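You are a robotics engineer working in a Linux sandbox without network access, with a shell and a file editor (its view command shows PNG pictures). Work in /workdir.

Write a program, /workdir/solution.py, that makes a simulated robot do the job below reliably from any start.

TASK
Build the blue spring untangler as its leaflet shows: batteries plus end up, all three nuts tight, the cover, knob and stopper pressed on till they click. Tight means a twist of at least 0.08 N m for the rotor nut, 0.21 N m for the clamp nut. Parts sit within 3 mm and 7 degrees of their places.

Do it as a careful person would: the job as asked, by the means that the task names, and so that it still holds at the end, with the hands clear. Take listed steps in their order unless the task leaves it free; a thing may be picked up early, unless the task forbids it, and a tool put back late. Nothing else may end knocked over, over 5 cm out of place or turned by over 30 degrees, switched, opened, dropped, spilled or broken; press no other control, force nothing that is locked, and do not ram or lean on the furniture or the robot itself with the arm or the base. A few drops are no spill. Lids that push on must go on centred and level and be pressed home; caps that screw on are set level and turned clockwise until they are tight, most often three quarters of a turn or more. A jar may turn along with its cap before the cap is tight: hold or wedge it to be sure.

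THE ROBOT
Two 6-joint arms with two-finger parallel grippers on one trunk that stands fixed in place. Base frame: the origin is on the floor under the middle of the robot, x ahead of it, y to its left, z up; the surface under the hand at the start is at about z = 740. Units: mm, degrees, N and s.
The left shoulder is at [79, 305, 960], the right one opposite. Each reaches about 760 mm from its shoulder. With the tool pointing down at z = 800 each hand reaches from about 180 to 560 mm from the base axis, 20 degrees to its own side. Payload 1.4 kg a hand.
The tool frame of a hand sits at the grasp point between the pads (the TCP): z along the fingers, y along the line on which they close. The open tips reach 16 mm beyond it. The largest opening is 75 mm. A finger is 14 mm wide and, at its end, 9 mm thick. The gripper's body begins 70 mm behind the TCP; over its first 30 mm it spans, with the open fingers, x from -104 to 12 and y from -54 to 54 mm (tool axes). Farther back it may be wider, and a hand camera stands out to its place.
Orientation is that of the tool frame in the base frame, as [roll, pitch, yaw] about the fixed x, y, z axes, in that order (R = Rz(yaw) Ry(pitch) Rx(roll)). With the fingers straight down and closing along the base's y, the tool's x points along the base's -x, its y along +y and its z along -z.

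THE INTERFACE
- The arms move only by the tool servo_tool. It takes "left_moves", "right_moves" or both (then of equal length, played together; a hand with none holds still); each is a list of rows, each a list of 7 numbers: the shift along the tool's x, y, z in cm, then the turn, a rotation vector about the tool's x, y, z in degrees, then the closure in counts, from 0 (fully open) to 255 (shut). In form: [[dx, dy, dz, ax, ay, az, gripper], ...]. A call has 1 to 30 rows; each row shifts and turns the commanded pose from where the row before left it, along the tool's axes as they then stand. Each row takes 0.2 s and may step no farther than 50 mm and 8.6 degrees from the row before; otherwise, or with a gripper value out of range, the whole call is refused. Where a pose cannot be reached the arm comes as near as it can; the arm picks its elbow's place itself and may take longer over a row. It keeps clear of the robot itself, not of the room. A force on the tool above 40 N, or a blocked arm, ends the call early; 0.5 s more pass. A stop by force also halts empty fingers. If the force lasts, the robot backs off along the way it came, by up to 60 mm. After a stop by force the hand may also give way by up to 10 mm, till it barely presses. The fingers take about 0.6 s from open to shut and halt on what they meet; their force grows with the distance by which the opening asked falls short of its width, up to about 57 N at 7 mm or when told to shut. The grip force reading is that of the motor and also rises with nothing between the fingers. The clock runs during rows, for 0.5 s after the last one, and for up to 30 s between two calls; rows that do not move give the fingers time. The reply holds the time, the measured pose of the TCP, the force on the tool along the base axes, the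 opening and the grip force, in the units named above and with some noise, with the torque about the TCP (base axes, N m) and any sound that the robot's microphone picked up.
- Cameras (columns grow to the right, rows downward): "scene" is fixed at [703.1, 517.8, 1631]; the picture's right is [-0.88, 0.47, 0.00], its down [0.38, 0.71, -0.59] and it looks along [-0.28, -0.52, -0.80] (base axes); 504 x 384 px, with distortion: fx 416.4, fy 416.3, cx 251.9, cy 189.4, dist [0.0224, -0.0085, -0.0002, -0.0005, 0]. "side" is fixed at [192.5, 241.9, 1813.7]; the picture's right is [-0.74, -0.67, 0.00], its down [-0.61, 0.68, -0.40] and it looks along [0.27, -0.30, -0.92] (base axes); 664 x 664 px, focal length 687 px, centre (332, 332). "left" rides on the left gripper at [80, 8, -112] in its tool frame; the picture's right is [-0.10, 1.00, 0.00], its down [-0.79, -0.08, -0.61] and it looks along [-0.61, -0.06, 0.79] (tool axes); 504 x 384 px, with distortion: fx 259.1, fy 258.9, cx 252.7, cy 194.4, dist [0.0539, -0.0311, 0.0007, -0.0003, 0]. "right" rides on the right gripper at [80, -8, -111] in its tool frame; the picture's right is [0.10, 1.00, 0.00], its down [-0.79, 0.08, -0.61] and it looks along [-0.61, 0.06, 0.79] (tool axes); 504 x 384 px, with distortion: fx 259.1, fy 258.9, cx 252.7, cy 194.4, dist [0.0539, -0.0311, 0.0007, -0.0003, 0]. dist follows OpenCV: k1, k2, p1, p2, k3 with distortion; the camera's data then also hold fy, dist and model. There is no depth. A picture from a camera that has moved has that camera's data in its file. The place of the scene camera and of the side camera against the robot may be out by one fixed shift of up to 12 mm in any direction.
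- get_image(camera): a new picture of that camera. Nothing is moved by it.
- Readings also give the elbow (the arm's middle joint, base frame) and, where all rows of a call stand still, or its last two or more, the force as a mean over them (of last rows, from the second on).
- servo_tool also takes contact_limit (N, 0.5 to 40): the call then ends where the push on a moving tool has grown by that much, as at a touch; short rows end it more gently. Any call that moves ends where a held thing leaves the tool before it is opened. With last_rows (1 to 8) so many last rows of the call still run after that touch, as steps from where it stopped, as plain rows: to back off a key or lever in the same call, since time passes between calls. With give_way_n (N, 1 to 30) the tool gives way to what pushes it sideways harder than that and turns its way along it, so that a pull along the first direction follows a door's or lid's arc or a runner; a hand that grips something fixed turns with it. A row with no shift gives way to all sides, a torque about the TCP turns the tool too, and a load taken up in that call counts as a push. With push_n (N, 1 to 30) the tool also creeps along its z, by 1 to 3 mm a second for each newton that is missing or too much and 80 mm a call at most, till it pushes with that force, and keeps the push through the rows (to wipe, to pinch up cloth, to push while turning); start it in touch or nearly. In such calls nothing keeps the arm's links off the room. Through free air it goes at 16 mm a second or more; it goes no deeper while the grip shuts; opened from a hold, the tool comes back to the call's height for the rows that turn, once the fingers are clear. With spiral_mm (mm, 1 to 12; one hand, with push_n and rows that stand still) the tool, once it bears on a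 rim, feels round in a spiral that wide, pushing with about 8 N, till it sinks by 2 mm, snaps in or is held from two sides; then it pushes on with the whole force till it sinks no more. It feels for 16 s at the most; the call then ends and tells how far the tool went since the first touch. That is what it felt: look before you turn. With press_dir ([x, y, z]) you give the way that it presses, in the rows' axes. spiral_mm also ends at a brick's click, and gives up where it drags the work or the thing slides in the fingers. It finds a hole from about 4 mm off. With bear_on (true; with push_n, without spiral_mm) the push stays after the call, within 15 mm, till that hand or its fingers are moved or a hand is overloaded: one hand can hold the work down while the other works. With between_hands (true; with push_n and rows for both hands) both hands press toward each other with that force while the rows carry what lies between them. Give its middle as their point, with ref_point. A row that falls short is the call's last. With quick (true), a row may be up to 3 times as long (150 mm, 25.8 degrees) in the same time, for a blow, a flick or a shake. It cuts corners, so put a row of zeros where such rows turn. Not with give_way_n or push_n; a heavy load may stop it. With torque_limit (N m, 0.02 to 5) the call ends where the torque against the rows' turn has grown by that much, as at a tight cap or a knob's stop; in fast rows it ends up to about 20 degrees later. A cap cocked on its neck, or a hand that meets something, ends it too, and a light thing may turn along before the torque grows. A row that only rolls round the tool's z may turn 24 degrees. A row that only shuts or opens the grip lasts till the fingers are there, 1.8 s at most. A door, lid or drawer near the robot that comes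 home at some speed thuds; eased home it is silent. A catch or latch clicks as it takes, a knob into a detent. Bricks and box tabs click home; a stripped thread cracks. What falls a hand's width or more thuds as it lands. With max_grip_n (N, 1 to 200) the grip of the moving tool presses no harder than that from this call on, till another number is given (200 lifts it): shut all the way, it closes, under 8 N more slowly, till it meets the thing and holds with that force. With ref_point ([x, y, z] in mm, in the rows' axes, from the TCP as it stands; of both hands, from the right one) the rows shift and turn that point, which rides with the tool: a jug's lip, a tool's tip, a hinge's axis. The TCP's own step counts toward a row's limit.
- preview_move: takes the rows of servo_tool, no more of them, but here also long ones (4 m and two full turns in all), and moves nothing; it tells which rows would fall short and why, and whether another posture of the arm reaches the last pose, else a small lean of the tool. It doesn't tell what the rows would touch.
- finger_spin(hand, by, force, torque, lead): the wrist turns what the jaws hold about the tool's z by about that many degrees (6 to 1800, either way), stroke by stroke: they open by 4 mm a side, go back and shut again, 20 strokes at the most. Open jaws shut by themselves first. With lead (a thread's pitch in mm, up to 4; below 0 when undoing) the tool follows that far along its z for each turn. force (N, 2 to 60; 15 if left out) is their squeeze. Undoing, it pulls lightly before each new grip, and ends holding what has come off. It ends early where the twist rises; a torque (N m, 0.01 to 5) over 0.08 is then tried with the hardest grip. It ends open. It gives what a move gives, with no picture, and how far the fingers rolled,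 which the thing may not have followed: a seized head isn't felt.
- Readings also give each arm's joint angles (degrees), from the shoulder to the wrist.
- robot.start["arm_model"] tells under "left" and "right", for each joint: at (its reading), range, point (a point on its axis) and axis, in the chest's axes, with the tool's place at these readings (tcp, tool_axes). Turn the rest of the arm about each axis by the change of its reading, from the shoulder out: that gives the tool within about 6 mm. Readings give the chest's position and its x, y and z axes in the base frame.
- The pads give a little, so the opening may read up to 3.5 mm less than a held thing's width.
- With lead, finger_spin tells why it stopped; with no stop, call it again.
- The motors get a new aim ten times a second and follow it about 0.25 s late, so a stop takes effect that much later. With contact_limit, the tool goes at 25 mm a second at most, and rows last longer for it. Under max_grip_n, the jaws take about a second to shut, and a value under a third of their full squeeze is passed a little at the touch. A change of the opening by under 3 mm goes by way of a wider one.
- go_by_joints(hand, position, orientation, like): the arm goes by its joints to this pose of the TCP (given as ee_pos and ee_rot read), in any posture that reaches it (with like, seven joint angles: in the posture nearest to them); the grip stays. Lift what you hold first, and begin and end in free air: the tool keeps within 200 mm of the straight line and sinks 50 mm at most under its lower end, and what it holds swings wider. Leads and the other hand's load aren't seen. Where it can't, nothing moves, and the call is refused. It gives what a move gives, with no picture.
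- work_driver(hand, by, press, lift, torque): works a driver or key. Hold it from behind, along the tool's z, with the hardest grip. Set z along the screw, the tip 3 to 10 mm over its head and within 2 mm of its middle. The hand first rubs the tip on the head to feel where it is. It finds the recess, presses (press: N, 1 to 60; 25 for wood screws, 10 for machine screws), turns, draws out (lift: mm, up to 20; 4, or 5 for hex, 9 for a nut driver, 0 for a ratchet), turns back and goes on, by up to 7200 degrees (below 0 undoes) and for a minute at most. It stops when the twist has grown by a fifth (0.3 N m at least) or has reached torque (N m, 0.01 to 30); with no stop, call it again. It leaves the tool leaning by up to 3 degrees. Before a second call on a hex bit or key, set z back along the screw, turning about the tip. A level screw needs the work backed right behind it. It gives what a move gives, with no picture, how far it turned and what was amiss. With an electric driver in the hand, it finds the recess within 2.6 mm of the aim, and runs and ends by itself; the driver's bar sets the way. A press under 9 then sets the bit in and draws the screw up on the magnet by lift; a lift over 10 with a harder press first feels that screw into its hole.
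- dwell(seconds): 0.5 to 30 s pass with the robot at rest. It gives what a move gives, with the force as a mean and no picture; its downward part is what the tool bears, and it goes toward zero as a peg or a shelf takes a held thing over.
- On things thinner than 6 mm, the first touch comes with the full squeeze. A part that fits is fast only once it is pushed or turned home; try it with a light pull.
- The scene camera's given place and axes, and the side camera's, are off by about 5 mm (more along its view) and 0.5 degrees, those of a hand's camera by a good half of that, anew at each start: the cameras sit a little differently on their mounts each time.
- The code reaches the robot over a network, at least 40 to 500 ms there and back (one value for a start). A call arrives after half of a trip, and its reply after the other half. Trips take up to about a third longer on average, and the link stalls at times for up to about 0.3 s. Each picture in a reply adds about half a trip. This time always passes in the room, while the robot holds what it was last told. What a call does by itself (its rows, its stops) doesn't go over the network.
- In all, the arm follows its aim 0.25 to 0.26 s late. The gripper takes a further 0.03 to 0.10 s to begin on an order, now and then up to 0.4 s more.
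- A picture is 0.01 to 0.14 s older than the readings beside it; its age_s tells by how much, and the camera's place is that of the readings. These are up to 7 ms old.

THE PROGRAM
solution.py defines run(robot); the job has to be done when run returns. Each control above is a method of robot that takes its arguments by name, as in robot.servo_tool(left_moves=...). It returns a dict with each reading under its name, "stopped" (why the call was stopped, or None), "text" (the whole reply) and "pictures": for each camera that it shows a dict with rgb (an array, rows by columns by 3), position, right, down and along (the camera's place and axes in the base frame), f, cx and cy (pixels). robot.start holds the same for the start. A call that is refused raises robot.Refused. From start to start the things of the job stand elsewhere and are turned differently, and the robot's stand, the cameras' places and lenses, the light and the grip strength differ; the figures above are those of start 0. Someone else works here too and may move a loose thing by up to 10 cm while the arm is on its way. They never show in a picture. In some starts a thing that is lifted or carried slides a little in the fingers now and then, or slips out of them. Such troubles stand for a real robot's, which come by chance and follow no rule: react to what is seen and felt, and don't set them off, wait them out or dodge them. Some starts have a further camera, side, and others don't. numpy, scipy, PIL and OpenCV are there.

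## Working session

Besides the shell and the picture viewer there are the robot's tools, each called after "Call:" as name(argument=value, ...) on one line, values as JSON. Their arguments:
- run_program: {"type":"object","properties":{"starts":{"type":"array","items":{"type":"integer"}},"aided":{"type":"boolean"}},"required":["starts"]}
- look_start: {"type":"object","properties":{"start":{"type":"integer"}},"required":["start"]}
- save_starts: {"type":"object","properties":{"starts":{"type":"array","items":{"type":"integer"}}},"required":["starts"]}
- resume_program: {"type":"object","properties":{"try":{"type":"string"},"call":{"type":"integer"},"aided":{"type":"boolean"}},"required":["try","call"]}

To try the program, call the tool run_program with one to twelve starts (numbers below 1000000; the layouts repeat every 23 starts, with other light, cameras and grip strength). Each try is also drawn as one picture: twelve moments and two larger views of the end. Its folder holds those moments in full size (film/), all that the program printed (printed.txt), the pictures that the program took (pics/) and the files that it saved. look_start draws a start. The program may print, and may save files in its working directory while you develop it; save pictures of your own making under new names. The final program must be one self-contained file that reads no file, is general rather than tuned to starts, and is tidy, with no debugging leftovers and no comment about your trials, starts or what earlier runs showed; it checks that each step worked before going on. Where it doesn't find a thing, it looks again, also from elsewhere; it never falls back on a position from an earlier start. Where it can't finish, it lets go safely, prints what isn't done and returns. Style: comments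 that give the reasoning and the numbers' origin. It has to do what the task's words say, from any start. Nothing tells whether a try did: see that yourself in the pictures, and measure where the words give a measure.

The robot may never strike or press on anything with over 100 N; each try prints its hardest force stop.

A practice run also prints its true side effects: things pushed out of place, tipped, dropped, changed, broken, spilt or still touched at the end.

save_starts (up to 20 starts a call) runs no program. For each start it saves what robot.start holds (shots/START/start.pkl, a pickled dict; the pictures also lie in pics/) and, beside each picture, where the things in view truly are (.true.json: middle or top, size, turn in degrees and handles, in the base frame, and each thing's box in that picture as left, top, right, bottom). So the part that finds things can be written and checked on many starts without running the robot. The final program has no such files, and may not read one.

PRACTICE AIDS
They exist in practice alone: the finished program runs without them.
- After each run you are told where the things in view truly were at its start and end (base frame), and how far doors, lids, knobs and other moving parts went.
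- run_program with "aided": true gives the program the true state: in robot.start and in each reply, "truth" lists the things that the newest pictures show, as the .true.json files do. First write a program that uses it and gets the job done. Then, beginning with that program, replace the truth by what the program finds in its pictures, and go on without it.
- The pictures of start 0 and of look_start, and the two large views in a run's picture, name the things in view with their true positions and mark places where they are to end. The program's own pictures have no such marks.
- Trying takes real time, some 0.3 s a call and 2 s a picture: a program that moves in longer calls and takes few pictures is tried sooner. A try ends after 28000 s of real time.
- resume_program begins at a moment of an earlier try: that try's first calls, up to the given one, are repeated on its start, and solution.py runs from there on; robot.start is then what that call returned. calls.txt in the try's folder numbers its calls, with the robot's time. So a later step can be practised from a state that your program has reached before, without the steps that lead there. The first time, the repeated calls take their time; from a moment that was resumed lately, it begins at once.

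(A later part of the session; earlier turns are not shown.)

```bash
cd /workdir && ls && wc -l src/*.py && cat src/1_*.py
```

```text
basefits.pkl
basefits2.pkl
basefits3.pkl
build.sh
c1.py
colours.pkl
d1.py
d2.py
d3.py
d4.py
d5.py
dev
e.py
e1.py
e2.py
e3.py
e4.py
e5.py
e6.py
ed.py
f1.py
f2.py
f3.py
fitbase.py
fitbase2.py
fl.py
g1.py
g2.py
guard_rows.pkl
hand0.py
handfit.pkl
layouts.pkl
lg.sh
lib.py
log.txt
m1.py
m1.txt
m2.py
m2.txt
m3.py
m4.py
m5.py
mock.py
nut_travel.py
o1.py
o2.py
o3.py
off.py
p1.out
p1.py
p1a.txt
p1b.txt
p2.py
p3.py
p4.py
p5.py
p6.py
p7.py
partfits.pkl
partfits_old.pkl
parts0.py
pics
pk.py
q1.py
r1.py
r2.py
r3.py
r4.py
r5.py
rp.py
runs
s1.py
s2.py
s3.py
s4.py
s5.py
s6.py
s7.py
s8.py
sh.py
shots
sl.py
sl2.py
solution.py
src
src_017
src_018
src_021
st1.py
start0
sv.py
t1.py
t10.py
t11.py
t12.py
t13.py
t14.py
t15.py
t16.py
t17.py
t18.py
t19.py
t2.py
t20.py
t3.py
t4.py
t5.py
t6.py
t7.py
t8.pkl
t8.py
t9.py
v
v1.py
v2.py
v3.py
   198 src/1_geometry.py
   260 src/2_shapes.py
   201 src/3_vision.py
   251 src/4_arms.py
   451 src/5_planner.py
   332 src/6_workshop.py
   309 src/7_finding.py
   511 src/8_job.py
  2513 total
"""Build the spring untangler with two soft arms, guided by the two hand cameras.

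The arms read their own pose some millimetres and degrees wrong, while the parts fit with about half a
millimetre to spare. So whatever matters is measured in pictures: shapes of the base, the parts and the
fingers are laid on the edges that a camera sees, and one Kalman filter keeps what that tells about the
arms and the part in hand. One hand works; the other looks on from the side, which gives the depth that
the working hand's camera lacks. Units: mm, degrees, N. Poses are 4 x 4 matrices in the robot's base frame.
"""
import contextlib
import copy
import math
import re

import cv2
import numpy as np
from scipy.spatial import cKDTree
from scipy.spatial.transform import Rotation

TABLE = 740.0


class Setback(Exception):
    """Something did not go as planned; the step is to be taken up anew from what can be seen."""


class Slip(Setback):
    """The robot has felt a held thing move in the fingers."""


class Hopeless(Exception):
    """The job can't be finished."""


# ---------------------------------------------------------------- poses

def spin(axis, degrees):
    a, i, j = np.radians(degrees), (axis + 1) % 3, (axis + 2) % 3
    T = np.zeros(np.shape(a) + (4, 4))
    T[..., axis, axis] = T[..., 3, 3] = 1
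    T[..., i, i] = T[..., j, j] = np.cos(a)
    T[..., j, i], T[..., i, j] = np.sin(a), -np.sin(a)
    return T


def Rx(degrees):
    return spin(0, degrees)


def Ry(degrees):
    return spin(1, degrees)


def Rz(degrees):
    return spin(2, degrees)


def shift(x, y, z):
    return pose(np.eye(3), (x, y, z))


def up(z):
    return shift(0, 0, z)


def pose(R, p):
    T = np.eye(4)
    T[:3, :3], T[:3, 3] = R, p
    return T


def inv(T):
    return pose(T[:3, :3].T, -T[:3, :3].T @ T[:3, 3])


def move(T, P):
    return np.asarray(P) @ T[:3, :3].T + T[:3, 3]


def twist(x):
    """Pose from a shift (mm) and a rotation vector (rad)."""
    return pose(cv2.Rodrigues(np.array(x[3:], float))[0], x[:3])


def untwist(T):
    return np.concatenate([T[:3, 3], cv2.Rodrigues(T[:3, :3])[0][:, 0]])


def adjoint(T):
    """Takes a twist from the frame T to the frame that T is given in."""
    R = T[:3, :3]
    return np.block([[R, np.cross(T[:3, 3], R.T).T], [np.zeros((3, 3)), R]])


def spread(mm, degrees):
    """Covariance of a twist whose six errors are independent."""
    return np.diag(np.r_[np.ones(3) * mm, np.radians(np.ones(3) * degrees)] ** 2)


def norm(v):
    return np.linalg.norm(v, axis=-1)


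def unit(v):
    return v / (norm(v)[..., None] + 1e-12)


def wrap(degrees, period=360):
    return (degrees + period / 2) % period - period / 2


def bearing(v):
    return math.degrees(math.atan2(v[1], v[0]))


def lean(T):
    """Angle between the pose's z and the vertical."""
    return math.degrees(math.acos(np.clip(T[2, 2], -1, 1)))


# ---------------------------------------------------------------- the arm's links
# Lengths and ranges are those of robot.start["arm_model"]. The six joints that move are, in this order:
# shoulder yaw, shoulder pitch, elbow, wrist pitch, wrist side tilt, roll.

DOWN = Ry(180)
UPPER_ARM, FOREARM = 264.0, math.hypot(245, 60)
STRAIGHT = math.degrees(math.atan2(60, 245))
BENT = 19  # with the elbow any straighter the arm stays short of its aim, and its friction reads as a large force
LOWEST = np.array([-148, -88, STRAIGHT, -88, -88, -118])
HIGHEST = np.array([148, 118, 175, 88, 88, 118])
AXES = (2, 1, 1, 1, 0, 2)
LINKS = (np.eye(4), shift(20, 0, 0), up(264) @ Ry(-90), shift(245, 0, 60) @ Ry(-90), up(-74), np.eye(4))
TOOL = shift(-44, 0, -166.3) @ DOWN
SLAB_FRONT, SLAB_TOP = 184, 884  # the slab that carries the shoulders, as the fixed cameras show it


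def shoulder(side):
    """side is 1 for the left arm and -1 for the right."""
    return np.array([60.0, 300.0 * side, 960.0])


def chain(side, q):
    """Frames of the six joints and of the tool."""
    frames = [shift(*shoulder(side))]
    for link, axis, angle in zip(LINKS, AXES, q):
        frames.append(frames[-1] @ link @ spin(axis, angle))
    return frames[1:] + [frames[-1] @ TOOL]


def forward(side, q):
    return chain(side, q)[-1]


def backward(side, T, least=1):
    """Joint angles (elbow up) for one tool pose or a stack of them.

    An arm that is too short by up to 10 mm points at the pose with its elbow bent by least degrees; beyond that, NaN.
    """
    F = T @ inv(TOOL)
    W = F[..., :3, 3] - shoulder(side)
    yaw = np.degrees(np.arctan2(W[..., 1], W[..., 0]))
    M = Rz(-yaw) @ F
    pitch = np.arctan2(M[..., 0, 2], M[..., 2, 2])
    r, z = norm(W[..., :2]) - 20 + 74 * np.sin(pitch), W[..., 2] + 74 * np.cos(pitch)
    c = (r * r + z * z - UPPER_ARM ** 2 - FOREARM ** 2) / (2 * UPPER_ARM * FOREARM)
    c = np.where((c > -1) & (c < 1.075), np.minimum(c, math.cos(math.radians(least))), np.nan)
    bend = np.arccos(c)
    upper = np.degrees(np.arctan2(r, z) - np.arctan2(FOREARM * np.sin(bend), UPPER_ARM + FOREARM * c))
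    elbow = np.degrees(bend) + STRAIGHT
    return np.stack([yaw, upper, elbow, 180 + np.degrees(pitch) - upper - elbow,
                     -np.degrees(np.arcsin(np.clip(M[..., 1, 2], -1, 1))),
                     np.degrees(np.arctan2(M[..., 1, 0], M[..., 1, 1]))], -1)


def jacobian(side, q, point):
    """Shift of a point that rides with the tool (mm) and turn of the tool (rad) per radian of each joint."""
    frames = chain(side, q)
    axes = np.array([F[:3, axis] for F, axis in zip(frames, AXES)])
    return np.vstack([np.cross(axes, point - np.array(frames)[:6, :3, 3]).T, axes.T])


def wrist_room(q):
    """How far the nearer of the wrist's two joints is from the slab."""
    yaw, upper, elbow, wrist = np.radians(np.moveaxis(q, -1, 0)[:4])
    links = np.array([UPPER_ARM * np.exp(1j * upper), FOREARM * np.exp(1j * (upper + elbow - math.radians(STRAIGHT))),
                      74 * np.exp(1j * (upper + elbow + wrist))]).cumsum(0)[1:]
    x, z = shoulder(1)[0] + (20 + links.imag) * np.cos(yaw), shoulder(1)[2] + links.real
    return np.hypot(np.maximum(x - SLAB_FRONT, 0), np.maximum(z - SLAB_TOP, 0)).min(0)


def strain(q):
    """Cost of a posture: infinite beyond the joints' ends, and rising near them and as the elbow straightens.

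    The robot refuses to bring its wrist within about 50 mm of the slab.
    """
    room, slab = np.minimum(q - LOWEST, HIGHEST - q), wrist_room(q)
    cost = ((np.maximum([12, 12, 45, 12, 25, 25] - room, 0) / [6, 6, 15, 6, 12, 12]) ** 2).sum(-1)
    cost += (np.maximum(BENT + 14 - room[..., 2], 0) / 4) ** 2 + (np.maximum(85 - slab, 0) / 8) ** 2
    return np.where((room > [3, 3, BENT + 2, 3, 3, 3]).all(-1) & (slab > 55), cost + (q[..., 4] / 60) ** 2, np.inf)
```

```bash
cd /workdir && cat src/7_*.py
```

```text
# ---------------------------------------------------------------- finding the parts

def ramp(x, none, full):
    return np.clip((x - none) / (full - none), 0, 1)


def colours(rgb, grey, table):
    """How well each pixel fits each of the kit's colours, from 0 to 1; the masks show grey fingers and the table.

    Logarithms of red and blue over green don't change with the light. Hues and least strengths are those
    measured on the parts; wood has hue -45 and strength 0.3. Where the table shines it is as grey as a part,
    so a grey part must also stand out from the table round it.
    """
    def split(picture):
        log = np.log(picture + np.float32(10))
        return log[..., ::2] - log[..., 1:2], log.mean(2)

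    bare = np.where(table[..., None], rgb, np.median(rgb[table], 0).astype(np.uint8))[::4, ::4]
    tint, light = split(cv2.GaussianBlur(rgb.astype(np.float32), (0, 0), 0.7))
    usual_tint, usual_light = split(cv2.resize(cv2.medianBlur(bare.copy(), 37), rgb.shape[1::-1]))
    light, odd, tint = light - usual_light, norm(tint - usual_tint), tint - np.median(tint[grey], 0)
    hue, strength = np.degrees(np.arctan2(tint[..., 1], tint[..., 0])), norm(tint)
    paint = {name: ramp(np.abs(wrap(hue - middle)), 1.6 * wide, wide) * ramp(strength, 0.6 * least, least)
             for name, middle, wide, least in (('red', -6, 17, 0.6), ('green', -142, 25, 0.4), ('yellow', -74, 13, 0.7),
                                               ('purple', 63, 25, 0.35), ('wood', -48, 25, 0.18))}
    steel = ramp(strength, 0.3, 0.2) * ramp(tint[..., 0] - tint[..., 1], 0.3, 0.15) * ramp(np.hypot(light / 0.35, odd / 0.17), 0.5, 1)
    return dict(paint, steel=steel, dark=steel * ramp(light, 0.3, 0), light=steel * ramp(light, -0.2, 0.2))


def headings(kind, rest, step):
    """The turns about the vertical that give a part in this rest another look."""
    if lean(rest) % 170 > 10:
        return range(0, 180 if kind is PEG else 360, step)
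    return range(0, 360 // kind.fold, step) if kind.fold else [0]


class Finder(Workshop):
    """Finds parts by their colour and outline in one picture, and proves them by their edges in several.

    A part seen clearly scores over 0.7 and one in poor light over 0.55; shadows, sheen and parts taken for
    other parts mostly stay under 0.55. So a middling score counts only once no better has turned up.
    """

    GRID = np.dstack(np.meshgrid(np.arange(*AREA[:2], 2.0), np.arange(*AREA[2:], 2.0), [15.0]))
    SURE, LIKELY, WORTH_A_LOOK = 0.66, 0.53, 0.42

    def grid(self):
        return move(self.room, self.GRID)

    def prepare(self, view):
        """Give a picture what the finder needs: the camera's place in the base's frame, and the colours."""
        view.place, to_camera = inv(self.belief.base()) @ view.T, inv(view.T)
        view.hidden = view.outline(union([arm.mesh() for arm in self.arms] + [SLAB]).at(to_camera), 4)
        grey = view.outline(fingers(view.arm.width).at(to_camera @ view.arm.tool().T)) > 0
        P = move(inv(view.place), self.grid())
        view.grid = view.pixel(P)
        view.near = (P[..., 2] > 50) & (norm(P) < 520) & view.free(view.grid.reshape(-1, 2)).reshape(P.shape[:2])
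        table = np.zeros_like(view.hidden)
        table[tuple(view.grid[view.near].astype(int).T[::-1])] = 1
        table = cv2.dilate(table, np.ones((5, 5))) > view.outline(union([BASE, LEAFLET.at(self.leaflet)]).at(inv(view.place)))
        view.paint = colours(view.rgb, grey, table | (table.sum() < 100))
        return view

    def stage(self, views):
        """Note in each picture what is known to stand in it, and mark the pixels where that might pass for a part.

        The base's blue and the tray pass for none (0), the plate only for light ones (1), the rest for any (2).
        """
        meshes = [BASE, FURNITURE.at(self.room), LEAFLET.at(self.leaflet)] + [part.kind.mesh.at(part.T) for part in self.parts]
        marks = [2 * (BASE.tone < 1), 2 * (FURNITURE.V[FURNITURE.F, 0].max(1) > TRAY[1]), 2]
        marks += [2 - (part.kind is PLATE) for part in self.parts]
        scenery, marks = union(meshes), np.concatenate([np.full(len(mesh.F), mark) for mesh, mark in zip(meshes, marks)])
        for view in views:
            seen = scenery.at(inv(view.place))
            view.scene, view.marks = Scene(seen), 2 * view.hidden + view.outline(seen, 2, marks)

    @staticmethod
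    def unexplained(view, kind):
        """The paint of this kind's colour, where nothing that is known accounts for it."""
        return np.float32(np.where(view.marks > (kind.colour not in ('light', 'steel')), 0.15, view.paint[kind.colour]))

    def find_leaflet(self, views):
        """Its foot is where wood gives way to paper; it stands within 25 mm and 8 degrees of its usual place."""
        poses = np.array([LEAFLET_PLACE @ shift(x, 0, 0) @ Rz(yaw) for x in range(-26, 27, 2) for yaw in np.arange(-8, 8.1, 0.5)])
        along, wood, paper = np.arange(-240, 241, 4.0), 0, 0
        foot = np.outer(along, [0, 1, 0, 0]) + [0, 0, 0, 1]
        for view in views:
            before, on = (view.pixel(np.einsum('nij,kj->nki', inv(view.place) @ poses, foot + offset)[..., :3])
                          for offset in ([-3, 0, 0, 0], [1.2, 0, 3, 0]))
            seen = sample(view.paint['wood'], before) * view.free(on.reshape(-1, 2)).reshape(len(poses), -1).all(0)
            wood, paper = wood + seen, paper + seen * sample(view.paint['light'], on)
        k = np.argmax(paper[:, np.abs(along) < 185].sum(1))
        y = max(range(-20, 21, 2), key=lambda y: (paper - 0.4 * wood)[k, np.abs(along - y) < 214].sum() - abs(y) / 100)
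        self.leaflet = poses[k] @ shift(0, y, 0)

    def patches(self, view, kind):
        """Unexplained patches of the kind's colour and about its size: how promising each is, and its cell of the grid."""
        flat, size = sample(self.unexplained(view, kind), view.grid), (kind.radius + kind.height / 2) / 6
        blob = (cv2.GaussianBlur(flat, (0, 0), size) - cv2.GaussianBlur(flat, (0, 0), 2.2 * size)) * view.near
        peaks = np.argwhere((blob > 0.12) & (blob == cv2.dilate(blob, np.ones((int(3 * size) | 1,) * 2))))
        far = norm(self.GRID[tuple(peaks.T)] - move(inv(self.room), view.place[:3, 3]))
        return sorted(zip(blob[tuple(peaks.T)] - far / 1500, map(tuple, peaks)))[-4:]

    @staticmethod
    def match(view, paint, kind, rest, pixel, floor):
        """How well the outline of a part that lies so fits the paint near this pixel, and its pose where it does best."""
        def lying(pixel):
            ray = view.rays(pixel)[0] @ view.place[:3, :3].T
            at = view.place[:3, 3] + ray * (floor + move(rest, kind.middle)[2] - view.place[2, 3]) / min(ray[2], -0.1)
            return shift(*at[:2], floor) @ rest

        mask = view.outline(kind.mesh.at(inv(view.place) @ lying(pixel)), values=2 - kind.painted(rest))
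        u, v, w, h = cv2.boundingRect(mask)
        if min(w, h) < 3 or not (mask == 1).any():
            return 0, rest
        mask, reach = np.pad(mask[v:v + h, u:u + w], 3), 4 + max(w, h) // 3
        inside, ring = mask == 1, cv2.dilate(mask, np.ones((7, 7))) * (mask == 0) > 0
        window = cv2.getRectSubPix(paint, (w + 6 + 2 * reach, h + 6 + 2 * reach), (u + (w - 1) / 2, v + (h - 1) / 2))
        score = cv2.matchTemplate(window, np.float32(inside / inside.sum() - 0.8 * ring / ring.sum()), cv2.TM_CCORR)
        _, best, _, offset = cv2.minMaxLoc(score)
        return best, lying(pixel + offset - reach)

    @staticmethod
    def showing(view, part):
        """The share of the part's painted faces that is in sight, and how much of that has the right colour."""
        kind, T = part.kind, inv(view.place) @ part.T
        P = move(T, kind.middle + (kind.points[::1 + len(kind.points) // 80] - kind.middle) * 0.85)
        if P[:, 2].min() < 30 or norm(P[0]) > 520:
            return 0, 0
        face, far = Scene(kind.mesh.at(T)).cast(P)
        painted = (face >= 0) & kind.painted(part.T)[face]
        clear = painted & view.free(view.pixel(P)) & (view.scene.cast(P)[1] > far - 0.01)
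        return (clear.sum() / painted.sum(), sample(view.paint[kind.colour], view.pixel(P[clear])[None]).mean()) if clear.any() else (0, 0)

    def verify(self, kind, T, views, reach=0):
        """Move a part to where its edges fit all these views best; with reach (px), from farther off.

        Returns the evidence, which grows with the edges found and so tells like poses apart, the score, and the part.
        """
        belief, middle, seen = Belief('part', 'camera'), shift(*move(T, kind.middle)), []
        tilt = 5 if kind in self.fallen else 0.7
        belief.reset('part', middle, spread((5, 5, 4 if len(views) > 1 else 1), (tilt, tilt, 8)))

        def predict():
            return belief['camera'].inv() @ belief['part'] @ (inv(middle) @ T)

        for view in views:
            belief.reset('camera', view.place, spread(1.5, 0.35))
            expected, doubt = predict().T, belief.doubt(predict())
            start = best_shift(view, kind.mesh, expected, reach, view.scene) if reach else None
            fit = Fit(view, kind.mesh, expected, doubt, view.scene, start, step=2.0)
            seen.append((fit.proof * min(self.showing(view, Part(kind, view.place @ fit.T))[1] + 0.4, 1), fit.count))
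            if fit.share > 0.5:
                belief.learn(predict, fit, doubt)
        score, count = np.array(seen).T
        # standing is by far the likeliest way to lie
        return ((score - 0.45 - 0.06 * (lean(T) > 10) - 0.06 * (lean(T) > 150)) @ count, score @ count ** 0.5 / (np.sum(count ** 0.5) + 1),
                Part(kind, belief.value['part'] @ inv(middle) @ T))

    def prove(self, kind, view, cell, views):
        """The score and the pose of a part of this kind at this cell of a view, by it and the three nearest other views."""
        def best(trials, count):
            return sorted(trials, key=lambda trial: -trial[0])[:count]

        paint, P = self.unexplained(view, kind), move(inv(view.place) @ self.room, self.GRID[cell])
        floor = max(move(view.place, P * min(view.scene.cast(P[None])[1][0], 2))[2], 0)
        matches = [max((self.match(view, paint, kind, Rz(yaw) @ rest, view.grid[cell], floor) for yaw in headings(kind, rest, 30)),
                       key=lambda match: match[0]) for rest in (kind.rests if kind in self.fallen else kind.usual)]
        least = max(0.25, max(score for score, _ in matches) - 0.2)
        trials = [self.verify(kind, T, [view], 6) for score, T in matches if score > least and floor < HOUSING + 30]
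        trials = [trial for trial in best(trials, 2) if trial[1] > 0.35]
        if not trials:
            return 0, None
        for _, _, part in list(trials):
            middle = shift(*part.middle())
            trials += [self.verify(kind, middle @ Rz(yaw) @ inv(middle) @ part.T, [view])
                       for yaw in headings(kind, part.T, 18 if lean(part.T) % 170 < 10 else 180)[1:]]
        part = best(trials, 1)[0][2]
        others = [other for other in sorted(views, key=lambda other: norm(other.place[:3, 3] - part.middle()))
                  if other is not view and self.showing(other, part)[0] > 0.7][:3]
        return best([self.verify(kind, part.T, [view] + others, 5) for _, _, part in best(trials, 4)], 1)[0][1:]

    def ground(self, part):
        """Set the part down exactly on what is under it, if it rests nearly so; whether it could be there at all."""
        kind, others = part.kind, [other for other in self.parts if other is not part]
        clouds = [self.HULL, move(self.room, self.STORES)] + [other.points() for other in others]
        clouds = [P[norm(P[:, :2] - part.middle()[:2]) < 70] for P in clouds]
        rest = max(kind.rests, key=lambda rest: rest[2, :3] @ part.T[2, :3])
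        turn = part.T[:3, :3] @ rest[:3, :3].T
        if lean(turn) < 4:
            low, footprint = part.points()[:, 2].min(), cKDTree(part.points()[:, :2])
            tops = [P[footprint.query(P[:, :2])[0] < 1.5, 2].max(initial=0) for P in clouds]
            floor = max([0] + [top for top in tops if top < low + 5])
            if floor > low - 6:
                part.T = shift(*part.middle()[:2], floor) @ Rz(bearing(turn[:, 0])) @ rest
        inner, P = move(part.T, kind.middle + (kind.points - kind.middle) * 0.7), np.vstack(clouds)
        apart = all(norm(other.middle() - part.middle()) > min(kind.radius, 12) for other in others)
        return apart and (not len(P) or np.mean(cKDTree(P).query(inner)[0] < 2) < 0.15)

    def find(self, fresh, views):
        """Add the missing parts that the fresh views show; returns the doubtful ones.

        The plate comes first, since others may stand on it, and then the most promising.
        """
        self.stage(views)
        patches = [(*patch, kind, view) for view in fresh for kind in self.missing() for patch in self.patches(view, kind)]
        doubtful = []
        for _, cell, kind, view in sorted(patches, key=lambda patch: -patch[0] - (patch[2] is PLATE)):
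            if kind in self.missing() and view.marks[tuple(view.grid[cell].astype(int)[::-1])] < 2:
                score, part = self.prove(kind, view, cell, views)
                if score > self.SURE and self.ground(part):
                    self.parts.append(part)
                    self.stage(views)
                elif score > self.WORTH_A_LOOK:
                    doubtful.append((score, part))
        for part in self.parts:
            if not part.fitted:
                self.ground(part)
        return doubtful

    def visit(self, points, elevations, distances, views):
        """A picture of these points (base's frame), from a side that the views don't show, by the arm better placed."""
        points, best = move(self.belief.base(), points), (np.inf, None, None)
        sights = [points.mean(0) - view.T[:3, 3] for view in views]
        for arm in sorted(self.arms, key=lambda arm: norm(points.mean(0) - shoulder(arm.side))):
            cost, q = self.vantage(arm, points, elevations, distances, [x for x in sights if norm(x) < 380], worst=best[0])
            best = best if q is None else (cost, q, arm)
        _, q, arm = best
        if arm is None:
            raise Setback('there is no place to look from')
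        arm.opening = 75
        self.travel(arm, q)
        view = arm.view()
        self.see_base(view)
        return self.prepare(view)

    def accept(self, doubtful, least):
        for score, part in sorted(doubtful, key=lambda trial: -trial[0]):
            if score > least and part.kind in self.missing() and self.ground(part):
                self.parts.append(part)

    def search(self, views, near=None):
        """Look about until no part is missing: closely at doubtful things, else where one is likeliest to be yet.

        That is where little has been seen, and near the place where one went missing. After a while, a part
        may also have been knocked over.
        """
        cells, fresh, doubtful, looked = self.grid()[2::5, 2::5].reshape(-1, 3), views, [], []
        hope = 1.0 * (cKDTree(move(inv(self.belief.base()), self.obstacles(parts=[]))).query(cells)[0] > 14) * (cells[:, 0] < 205)
        hope[(cells[:, 0] > self.leaflet[0, 3]) & (np.abs(cells[:, 1] - self.leaflet[1, 3]) < 200)] = 0
        if near is not None:
            hope = 0.02 * hope + np.exp(-(norm(cells[:, :2] - near[:2]) / 90) ** 2)
        for turn in range(36):
            if turn == (16 if near is None else 4):
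                self.fallen, fresh = self.fallen + self.missing(), views
            doubtful += self.find(fresh, views)
            self.accept(doubtful, max(self.SURE - 0.013 * turn, self.LIKELY))
            if not self.missing():
                return
            for view in fresh:
                P = move(inv(view.place), cells)
                seen = view.near[2::5, 2::5].ravel().copy()
                seen[seen] = view.scene.cast(P[seen])[1] > 0.98
                hope *= 1 - 0.85 * seen * ramp(norm(P), 520, 330)
            score, part = max(((score, part) for score, part in doubtful if part.kind in self.missing() and self.ground(part)
                               and sum(norm(part.middle() - point) < 20 for point in looked) < 2),
                              key=lambda trial: trial[0], default=(0, None))
            if part and (score > self.LIKELY or turn % 3 == 2):
                points, distances = part.points()[::12], (180, 230, 290)
            else:
                heap = cv2.GaussianBlur(hope.reshape(self.GRID[2::5, 2::5].shape[:2]), (0, 0), 4, borderType=cv2.BORDER_CONSTANT)
                close = norm(cells - cells[np.argmax(heap)]) < 75
                points = cells[close][np.argsort(-hope[close])[:60:2]]
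                distances, hope = (250, 310, 370), hope * np.where(close, 0.6, 1)
            looked.append(points.mean(0))
            try:
                fresh = [self.visit(points, (60, 45, 75), distances, views)]
            except Setback:
                fresh = []
            views = views[-13:] + fresh
        raise Hopeless('not to be found: ' + ', '.join(kind.name for kind in self.missing()))

    def inspect(self, part):
        """Find a loose part anew in close pictures from two sides, and any that these show to have left their places."""
        views = []
        for elevations in ((55, 40), (35, 50)):
            views.append(self.visit(part.points()[::12], elevations, (170, 220, 280, 340), views))
        self.stage(views)
        for other in list(self.parts):
            colour = [share for sight, share in (self.showing(view, other) for view in views) if sight > 0.8]
            if other is part or not other.fitted and colour and max(colour) < 0.15:
                self.parts.remove(other)
        self.stage(views)
        again = self.verify(part.kind, part.T, views, 6)[1:]
        self.accept([trial for trial in self.find(views, views) + [again] if norm(trial[1].middle() - part.middle()) < 12],
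                    self.LIKELY)
        if self.missing():
            self.search(views, part.middle())
        return min((other for other in self.parts if other.kind is part.kind and not other.fitted),
                   key=lambda other: norm(other.middle() - part.middle()))

    def survey(self):
        self.find_base()
        views = [view for arm in self.arms for view in self.calibrate(arm, self.prepare)]
        self.find_leaflet(views)
        self.search(views)
        self.surveyed = True
```

```bash
cd /workdir && cat src/8_*.py
```

```text
# ---------------------------------------------------------------- nuts

class Wrench:
    """A hand at work on a nut: it grips, swings round the nut's axis, opens and swings back.

    So far out, the arm can't hold the hand upright, so the wrist alone can't do it. height is the nut's over its seat.
    """

    def __init__(self, shop, step):
        self.shop, self.step, self.height, self.unseen = shop, step, step.part.T[2, 3] - step.seat[2, 3], 0
        self.arm, self.G, self.opening, self.turns = shop.swing(step)
        self.sinks = step.pitch * np.ptp(self.turns) / 360
        shop.park(shop.other(self.arm))
        self.arm.begin(self.opening)
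        shop.come_over(self.arm, self.tool(self.turns[0]))
        self.measure()
        self.measure()

    def tool(self, turns):
        return self.shop.world(up(self.height) @ self.step.seat) @ Rz(turns) @ self.G

    def postures(self, turns, push=0.0):
        arm, axis = self.arm, self.shop.world(self.step.seat)[:3, 3]
        way = arm.joints(self.tool(turns))
        return way + arm.sag + np.reshape(push, (-1, 1)) * [arm.straining(q, axis) for q in way]

    def sweep(self, turns, push=0.0):
        """Aims for a swing through these headings; each leads by what the joints' friction holds back.

        A push is gone by the end, or the hand would drop when it opens.
        """
        way = self.postures(turns, push * np.minimum(np.arange(len(turns))[::-1] / 2, 1))
        return list(way[1:] + 0.8 * np.abs(Arm.STICK) * np.tanh(10 * np.diff(way, axis=0)))

    def measure(self):
        """See how high the nut is on its thread and whether the base has moved, and make ready for a stroke.

        Low on its thread, a nut's edges are hard to make out; but there it can hardly be anywhere else.
        """
        shop, part = self.shop, self.step.part
        part.T = up(self.height) @ self.step.seat
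        shop.attend(part, (0.4, 0.4, 1.5), 0.5)
        shop.belief.blur('base', spread((0.7, 0.7, 0), (0, 0, 0.7)))
        self.unseen = 0 if shop.look(self.arm, 0.33) or not shop.in_sight else self.unseen + 1
        if self.unseen > 2:
            raise Setback(f'the {part.kind.name} is not to be made out on its thread')
        self.height, self.arm.aim = part.T[2, 3] - self.step.seat[2, 3], None
        self.make_ready(1.8)

    def make_ready(self, within):
        """Have the open fingers round the nut at the first heading; if they have caught on something, lift them first."""
        arm, T = self.arm, self.tool(self.turns[0])
        miss = arm.miss(arm.joints(T), 0.6)
        if miss > 4 and arm.tool().T[2, 3] < T[2, 3] + 4:
            arm.begin(self.opening)
            arm.glide(up(8) @ arm.tool().T, 4)
            arm.glide(up(8) @ T, 3)
        if miss > within:
            arm.aim = None
            arm.glide(T, 1.8, upright=0.6)

    def grip(self, squeeze, then=()):
        self.arm.grip(0, squeeze, then)
        if abs(self.arm.width + 1 - self.step.kind.widths[0]) > 3.5:
            raise Setback(f'the fingers did not close right on the {self.step.kind.name}')

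    def swing_back(self):
        """Open, and swing to the first heading from the one that the hand has reached."""
        arm, postures = self.arm, self.postures(self.turns)
        reached = np.argmin(norm(postures - arm.q))
        arm.grip(self.opening, then=self.sweep(self.turns[reached::-1]) + arm.shaken([postures[0]] * 3, (1.3, 1.1, 0)))

    def strokes(self, count):
        """So many strokes with a grip of 10 N, which slips short of tight; False once the nut is felt to stay behind."""
        try:
            for _ in range(count):
                self.make_ready(2.6)
                self.grip(10, self.sweep(self.turns, 1.5))
                self.height = max(self.height - self.sinks, 0)
                self.swing_back()
        except Slip:
            self.swing_back()
            return False
        return True

    def run_down(self, goal):
        """Down to this height, or till it stops."""
        step, start = self.step, self.height
        while self.height > goal + 0.25:
            before, count = self.height, math.ceil(min(self.height - goal, max(self.height / 2, 0.7), 1.6) / self.sinks)
            free = self.strokes(count)
            self.measure()
            if not free or before - self.height < 0.35 * count * self.sinks:
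                break
        if self.height > 2:
            if start - self.height < 0.5 and self.height > 5:
                step.undo()
            raise Setback(f'the {step.kind.name} does not run down')
        step.home = True

    def tighten(self):
        """Turn in small steps with the hardest grip, reading the twist at each, with the friction shaken out.

        A push of 8 N keeps the base from turning along, and the strokes are short in case it does. The push is
        less where it would wind a joint up by over 8 degrees.
        """
        arm, step = self.arm, self.step
        push = min(8, 8 / np.abs(arm.straining(arm.q, arm.tool().T[:3, 3])).max())
        for _ in range(8):
            twists = [0.0]
            with contextlib.suppress(Slip):
                self.grip(200)
                for q in self.postures(self.turns[0] - np.arange(0, 30.1, 2), push):
                    arm.send(arm.shaken([q] * 5, (1.5, 1.4, 1.2, 1.05, 0)))
                    twists.append(arm.reply[arm.hand + '_ft_torque'][2])
                    if self.enough(twists):
                        step.tight = True
                        break
                arm.send([arm.q])
            self.swing_back()
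            if not step.tight and np.mean(twists[-6:]) < 0.07:
                self.strokes(math.ceil(0.25 / self.sinks))
            self.measure()
            if step.tight:
                return
        raise Setback(f'the {step.kind.name} does not get tight')

    def enough(self, twists):
        """A free nut reads 0.03 N m, and one reading scatters by 0.04; the mean of the last few must prove the twist."""
        return any(np.mean(twists[-n:]) - 0.03 - 0.14 / math.sqrt(n) > 1.15 * self.step.torque for n in range(2, len(twists) + 1))


# ---------------------------------------------------------------- the job

class Job(Finder):
    """The handling of the parts. missed is where a part was last known before it went missing."""

    def __init__(self, robot):
        super().__init__(robot)
        self.held_width, self.missed, self.upset = 0, None, False

    def lose(self, why):
        self.parts.remove(self.focus)
        self.fallen += [self.focus.kind] * bool(self.holder)
        for step in self.steps:
            if step.part is self.focus:
                step.undo()
        self.missed, self.focus, self.holder = self.focus.middle(), None, None
        return Setback(why)

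    def take(self, part, carry):
        arm = carry.arm
        part.T = inv(self.belief.base()) @ carry.start
        self.attend(part, (2.5, 2.5, 0.6), np.array([0.5, 0.5, 2]))

        def goal():
            return self.anchor().T @ carry.reach

        arm.begin(carry.opening)
        self.come_over(arm, goal())
        for height in (18, 0, 0):
            if not self.look(arm, 0.45) and self.in_sight:
                raise self.lose(f'the {part.kind.name} is not where it was')
            if arm.miss(arm.joints(up(height) @ goal()), 0.9) > 1.9:
                arm.glide(up(height) @ goal(), 2.5 if height else 1.4, upright=0.4 if height else 0.9)
        arm.grip(0, 30)
        if not -4.2 < arm.width - carry.width < 2:  # the pads give by up to 3.5 mm
            arm.grip(carry.opening)
            raise Setback(f'the fingers did not close right on the {part.kind.name}')
        # the pads centre and square the part; along them it stays as it was, and a round one may roll between them
        off = untwist(inv(arm.tool().T) @ goal()) * [1, 0, 1, 0, 1, 0]
        self.holder, self.offset, self.held_width = arm, inv(carry.G), arm.width
        self.belief.reset('part', twist(off), spread((1.5, 0.4, 1.5), (1, 2, 1)))
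        if part.kind.fold and len(part.kind.widths) > 6:
            self.belief.blur('part', adjoint(self.offset) @ spread(0, (0, 0, 4)) @ adjoint(self.offset).T)
        arm.glide(up(RISE) @ arm.tool().T, 5)
        self.look(arm)

    def bringing(self, T):
        """The tool pose that puts the held part at T in the base's frame."""
        return self.world(T) @ inv(self.anchor().T) @ self.holder.tool().T

    def carry_over(self, T, height):
        height = self.come_over(self.holder, self.bringing(T), height)
        self.belief.blur('part', spread((1, 0.1, 1), (0.2, 1.5, 0.2)))
        return height

    def watch(self, T, heights):
        """Send the other arm to where it sees the held part at the first of these heights over T, and is clear at all."""
        arm, watcher = self.holder, self.other(self.holder)
        low = self.focus.kind.points[self.focus.kind.points[:, 2] < 20][::5]
        points = move(self.world(up(heights[0]) @ T), low)
        postures = [arm.joints(up(z) @ self.bringing(T)) for z in heights] + [arm.q]
        postures = [q for q in postures if np.isfinite(q).all()]
        ray = points.mean(0) - arm.camera(postures[0]).T[:3, 3]
        for _ in range(3):
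            q = self.vantage(watcher, points, (25, 15, 38), (260, 310, 360, 420), [ray * [1, 1, 0]], postures)[1]
            with contextlib.suppress(Setback):
                if q is not None:
                    watcher.opening = 75
                    self.travel(watcher, q)
                return

    def look_twice(self, last):
        """Pictures from both hands; whether either shows the part in focus."""
        seen, base_seen = self.look(self.other(last)), self.base_seen
        seen = self.look(last) or seen
        if not (base_seen or self.base_seen):
            raise Setback('the base is not where it was')
        return seen

    def align(self, T, within):
        """Bring the held part to T by what both cameras show."""
        arm, kind = self.holder, self.focus.kind
        for attempt in range(4):
            if not self.look_twice(arm):
                raise Setback(f'the {kind.name} is not to be made out in the hand')
            error = untwist(inv(T) @ self.placed())
            tilt, rim = math.degrees(norm(error[3:5])), abs(error[5]) * kind.radius * (kind.fold in (1, 2))
            if max(norm(error[:2]), abs(error[2]) / 3, tilt, rim * 2) < within * (1 + attempt / 4):
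                return
            arm.glide(self.bringing(T), within)

    def height(self, seat):
        return self.placed()[2, 3] - seat[2, 3]

    def bear(self, T, forces, radii=0.0):
        """Push the held part down at T. One that must be turned right is wiggled: at its rim, by a third of the circling."""
        kind = self.focus.kind
        self.holder.bear(self.bringing(T), self.world(T)[:3, 3], forces, radii, 18 / kind.radius * (kind.fold > 0))

    def insert(self, step, seat):
        """Down into the seat, feeling round for it where the part lands on a rim; a nut goes as far as its thread."""
        arm = self.holder
        under = self.obstacles(self.focus)
        under = under[norm(under[:, :2] - self.world(seat)[:2, 3]) < step.kind.radius - 2]
        clear = under[:, 2].max() - self.world(seat)[2, 3] + 8
        hover, catch = step.depth + 6, up(step.depth - 1) @ seat
        beside = shift(step.beside, 0, 0) @ seat
        top = self.carry_over(beside, max(RISE, clear))
        self.watch(seat, (hover, 0))
        self.align(up(top) @ beside, 3)
        if clear > hover + 5:
            arm.glide(self.bringing(up(clear) @ beside), 1.5)
            self.align(up(clear) @ beside, 1.8)
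        if step.beside:
            arm.glide(self.bringing(up(hover) @ beside), 1.5, 6)
        caught = step.depth - min(3, 0.55 * step.depth)
        for attempt in range(4):
            arm.glide(self.bringing(up(hover) @ seat), 1.5, 6)
            self.align(up(hover) @ seat, 1.5)
            self.bear(catch, np.r_[np.linspace(0, 2.2, 10), [2.2] * 4], 1.5 * np.sin(np.linspace(0, math.pi, 14)))
            if self.height(seat) > caught:
                self.bear(catch, (1 + attempt % 2) * np.interp(range(54), [0, 30, 48], [0.8, 1.2, 2.5]),
                          np.interp(range(54), [0, 30, 50], [1, 5, 0]))
            self.belief.blur('base', spread((0.5, 0.5, 0), (0, 0, 0.2)))
            if self.height(seat) < caught or step.clicked() or step.torque and attempt:
                if step.torque:
                    return self.bear(up(self.height(seat)) @ seat, [2, 3, 4, 4, 4, 4])
                self.bear(seat, [0.5, 1, 1.5, 2, 2, 2])
                if step.click:
                    return self.press(step, seat)
                if self.height(seat) > 1.5:
                    self.bear(seat, [4] * 18, 3 * np.sin(np.linspace(0, math.pi, 18)))
                if self.height(seat) < 1.5:
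                    return None
        raise Setback(f'the {step.kind.name} does not go in')

    def press(self, step, seat):
        """Harder and harder, circling a little in between in case the part sits on a rim, until the click."""
        for force, radius in ((4, 0), (7, 0), (7, 2), (10, 0), (10, 3), (13, 0), (13, 2), (16, 0), (16, 3), (20, 0), (25, 0)):
            if not step.clicked():
                rows = np.arange(14 if radius else 5)
                self.bear(shift(*(self.placed() - seat)[:2, 3] / 2, 0) @ seat, np.minimum(force, force - 2 + rows),
                          radius * np.sin(rows / rows[-1] * math.pi))
        if not step.clicked():
            raise Setback(f'the {step.kind.name} does not click')

    def let_go(self, opening):
        arm = self.holder
        arm.sag = np.zeros(6)
        arm.send([arm.q])
        self.placed()
        self.attend(self.focus, (1.2, 1.2, 2), np.array([2, 2, 3]))
        arm.grip(opening)
        self.withdraw(arm)

    def set_down(self, T, opening):
        arm = self.holder
        self.carry_over(T, RISE)
        self.look(arm)
        arm.glide(up(6) @ self.bringing(T), 2)
        self.bear(T, [0.5, 1, 1, 1])
        self.let_go(opening)
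        self.focus = None

    def put_away(self):
        """Set the held part down on a free spot, with the grip as it is."""
        arm, part = self.holder, self.focus
        try:
            self.withdraw(arm)
        except Setback:
            for step in self.steps:
                if step.has(part):  # it is stuck fast, and would drag the base along
                    step.part = part
                    return self.let_go(self.held_width + 8)
            raise
        self.look(arm)
        G, obstacles = inv(self.anchor().T) @ arm.tool().T, self.obstacles(part)
        rest = max(part.kind.rests, key=lambda rest: rest[2, :3] @ self.placed()[2, :3])
        poses = [self.world(spot) @ Rz(yaw) @ rest
                 for spot in self.spots(part, obstacles) + self.pedestal(part) for yaw in range(0, 360, 15)]
        site, = self.wary([Site(arm, part.kind, poses, G[None], np.array([self.held_width + 1]), obstacles)])
        site.cost += norm((site.tools - arm.tool().T)[:, :3, 3]) / 150
        while np.isnan(site.opening[np.argmin(site.cost)]):
            site.check(np.argmin(site.cost))
        k = np.argmin(site.cost)
        if np.isinf(site.cost[k]):
            return self.lower()
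        return self.set_down(inv(self.belief.base()) @ poses[k], site.opening[k])

    def lower(self):
        """The last resort: straight down with the held part, onto whatever is under it."""
        arm, own, things = self.holder, move(self.anchor().T, self.focus.kind.points), self.obstacles(self.focus)
        under = things[cKDTree(own[:, :2]).query(things[:, :2])[0] < 4]
        with contextlib.suppress(Setback):
            arm.glide(up(min(under[:, 2].max(initial=TABLE) + 1 - own[:, 2].min(), 0)) @ arm.tool().T, 3)
        self.let_go(min(self.held_width + 12, 75))

    def find_in_seat(self, part):
        """Make out a part that was let go in its seat, from two sides."""
        self.attend(part, (1.5, 1.5, 3), np.array([3, 3, 4]))
        views, seen = [], False
        for elevations in ((50, 35), (30, 45)):
            views.append(self.visit(part.points()[::12], elevations, (170, 220, 280, 340), views))
            seen = self.see_focus(views[-1]).good or seen
        if not seen:
            raise self.lose(f'the {part.kind.name} is not to be seen in its place')

    def sits(self, step):
        """The seats leave about a millimetre of play, so a part that is farther off than a picture's error is not in."""
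        T, seat, fold = step.part.T, self.seat(step), step.kind.fold
        x, y, z = (T - seat)[:3, 3]
        turned = abs(wrap(bearing(T[:, 0]) - bearing(seat[:, 0]), 360 / fold)) if fold else 0
        return math.hypot(x, y) < 4 and abs(z) < (step.depth if step.pitch else 2.5) and lean(T) < 5.5 and turned < 6

    def confirm(self, step, arm=None):
        """See that a part let go in its seat sits right: by its click, from where the hands are, or from two other sides."""
        part, seat = step.part, self.seat(step)
        if step.clicked():
            part.T = seat
        elif not (arm and self.look_twice(arm) and self.sits(step)):
            self.find_in_seat(part)
            if not self.sits(step):
                step.undo()
                raise Setback(f'the {part.kind.name} does not sit right')
        part.T = shift(*part.T[:2, 3], (part.T if step.pitch else seat)[2, 3]) @ Rz(bearing(part.T[:, 0]))
        part.fitted, self.focus = True, None

    def screw(self, step):
        """Run a nut down, and tighten it once all of its kind are on: a clamp nut alone would tip the plate."""
        wrench = Wrench(self, step)
        alone = any(other.kind is step.kind and not other.part for other in self.steps)
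        wrench.run_down(0.5 if alone else -0.6)
        if not alone:
            wrench.tighten()
        self.withdraw(wrench.arm)
        self.focus = None

    def shift_aside(self, part, carry):
        if carry is None:
            raise Setback(f'no grip on the {part.kind.name}')
        end = inv(self.belief.base()) @ carry.end
        self.take(part, carry)
        self.set_down(end, carry.release)

    def advance(self, step):
        """The next thing to do for this step: a carry, a look at the seat, or the turning of a nut."""
        if step.part and step.click and not step.home:
            step.undo()  # it has popped off again
        if step.part:
            return self.screw(step) if step.part.fitted else self.confirm(step)
        part = min((part for part in self.parts if part.kind is step.kind and not part.fitted),
                   key=lambda part: lean(part.T) // 30 - 9 * step.has(part))
        part = part if step.has(part) else self.inspect(part)
        other, carry, final = self.plan(part, step)
        if not final:
            return self.shift_aside(other, carry)
        seat = inv(self.belief.base()) @ carry.end
        self.take(part, carry)
        try:
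            self.insert(step, seat)
        except Setback:
            if not step.clicked():  # the jolt of the click may itself stop the arm
                raise
        step.part = part
        self.let_go(carry.release)
        self.confirm(step, carry.arm)

    def clear_hands(self):
        for arm in sorted(self.arms, key=lambda arm: arm is self.holder):
            arm.take_aim()
            if arm is self.holder and arm.width < self.held_width - 3:
                print(self.lose(f'the {self.focus.kind.name} has slipped from the fingers'))
            if arm is self.holder:
                self.put_away()
            if arm.opening < arm.width - 2:
                arm.grip(min(arm.width + 8, 75))
            self.park(arm)
        self.focus = None

    def recover(self):
        """With the hands empty and clear, see where the base and any missing part have got to."""
        self.clear_hands()
        before, T = self.belief.base(), self.spot_base(self.robot.get_image(camera='scene')['pictures']['scene'])
        if T is not None and norm(untwist(inv(before) @ T) * [1, 1, 1, 0, 0, 300]) > 25:
            self.belief.reset('base', T, spread((15, 15, 0), (0, 0, 2)))
            self.rebase(before)
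            self.visit(BASE.points(40), (55,), (400,), [])
        if self.surveyed and self.missing():
            self.search([], self.missed)

    def persist(self, task, done, tries):
        """Repeat a task until it is done. After any setback, clear up, and be wary of the pose at which it came."""
        for _ in range(tries):
            self.aimed = None
            try:
                if self.upset:
                    self.recover()
                    self.upset = False
                if done():
                    return True
                task()
            except Hopeless:
                raise
            except Exception as setback:  # a refused call, or a search left with nothing to choose from, is one too
                print('Setback:', setback)
                self.failed += [self.aimed] * (self.aimed is not None and not isinstance(setback, Slip))
                self.upset = True
        return done()

    def pull_base(self):
        """Pull the base clear of a part that is shut in behind it; parts that stand in its way go first."""
        way, swept, hit = self.slide(self.shut_in())
        if hit:
            part = self.inspect(hit[0])
            return self.shift_aside(part, self.aside(part, self.obstacles(part), move(self.belief.base(), swept)))
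        carry = self.hauling(way)
        if carry is None or norm(way) < 10:
            raise Setback('no way to make room behind the base')
        arm = carry.arm
        arm.begin(carry.opening)
        self.come_over(arm, self.world(HANDLE_PLACE) @ carry.G)
        for height in (18, 0):
            self.see_base(arm.view())
            arm.glide(self.world(up(height) @ HANDLE_PLACE) @ carry.G, 2)
        arm.grip(0)
        before, start = self.belief.base(), arm.tool().T
        try:
            arm.pull(before[:3, :3] @ way)
        finally:
            T = arm.tool().T @ inv(start) @ self.world(HANDLE_PLACE)
            self.belief.value['base'] = shift(*T[:2, 3], TABLE + DECK) @ Rz(bearing(T[:, 0])) @ inv(HANDLE_PLACE)
            self.belief.blur('base', spread((4, 4, 0), (0, 0, 4)))
            self.rebase(before)
        arm.grip(carry.opening)
        self.withdraw(arm)
        self.visit(BASE.points(40), (55,), (330, 400), [])

    def make_room(self):
        part = self.inspect(self.hemmed_in())
        self.shift_aside(part, self.aside(part, self.obstacles(part)))

    def do(self, step):
        if not self.persist(lambda: self.advance(step), step.done, 12):
            raise Hopeless(f'the {step.kind.name} would not go in')
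        like = [other for other in self.steps if other.kind is step.kind]
        for nut in like if step is like[-1] else ():
            if not self.persist(lambda: self.screw(nut), lambda: nut.tight, 4):
                raise Hopeless(f'the {step.kind.name} would not get tight')

    def build(self):
        if not self.persist(self.survey, lambda: self.surveyed, 3):
            raise Hopeless('the parts were not found')
        self.persist(self.pull_base, lambda: not self.shut_in(), 5)
        self.persist(self.make_room, lambda: not self.hemmed_in(), 4)
        for _ in range(len(self.steps) + 4):  # a part that pops off is put on again
            for step in [step for step in self.steps if not step.done()][:1]:
                self.do(step)

    def finish(self):
        """Set down whatever is held, draw both hands back, and tell what is left to do."""
        for attempt in range(4):
                if attempt > 1 and self.holder:
                    self.lower()
                self.clear_hands()
                break
        left = [step.kind.name + ' (not tight)' * step.done() for step in self.steps if not (step.done() and step.tight)]
        print('Not done: ' + ', '.join(left) if left else 'The untangler is built.')


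def run(robot):
    job = Job(robot)
    try:
        job.build()
    except Hopeless as reason:
        print('Giving up:', reason)
    job.finish()
```

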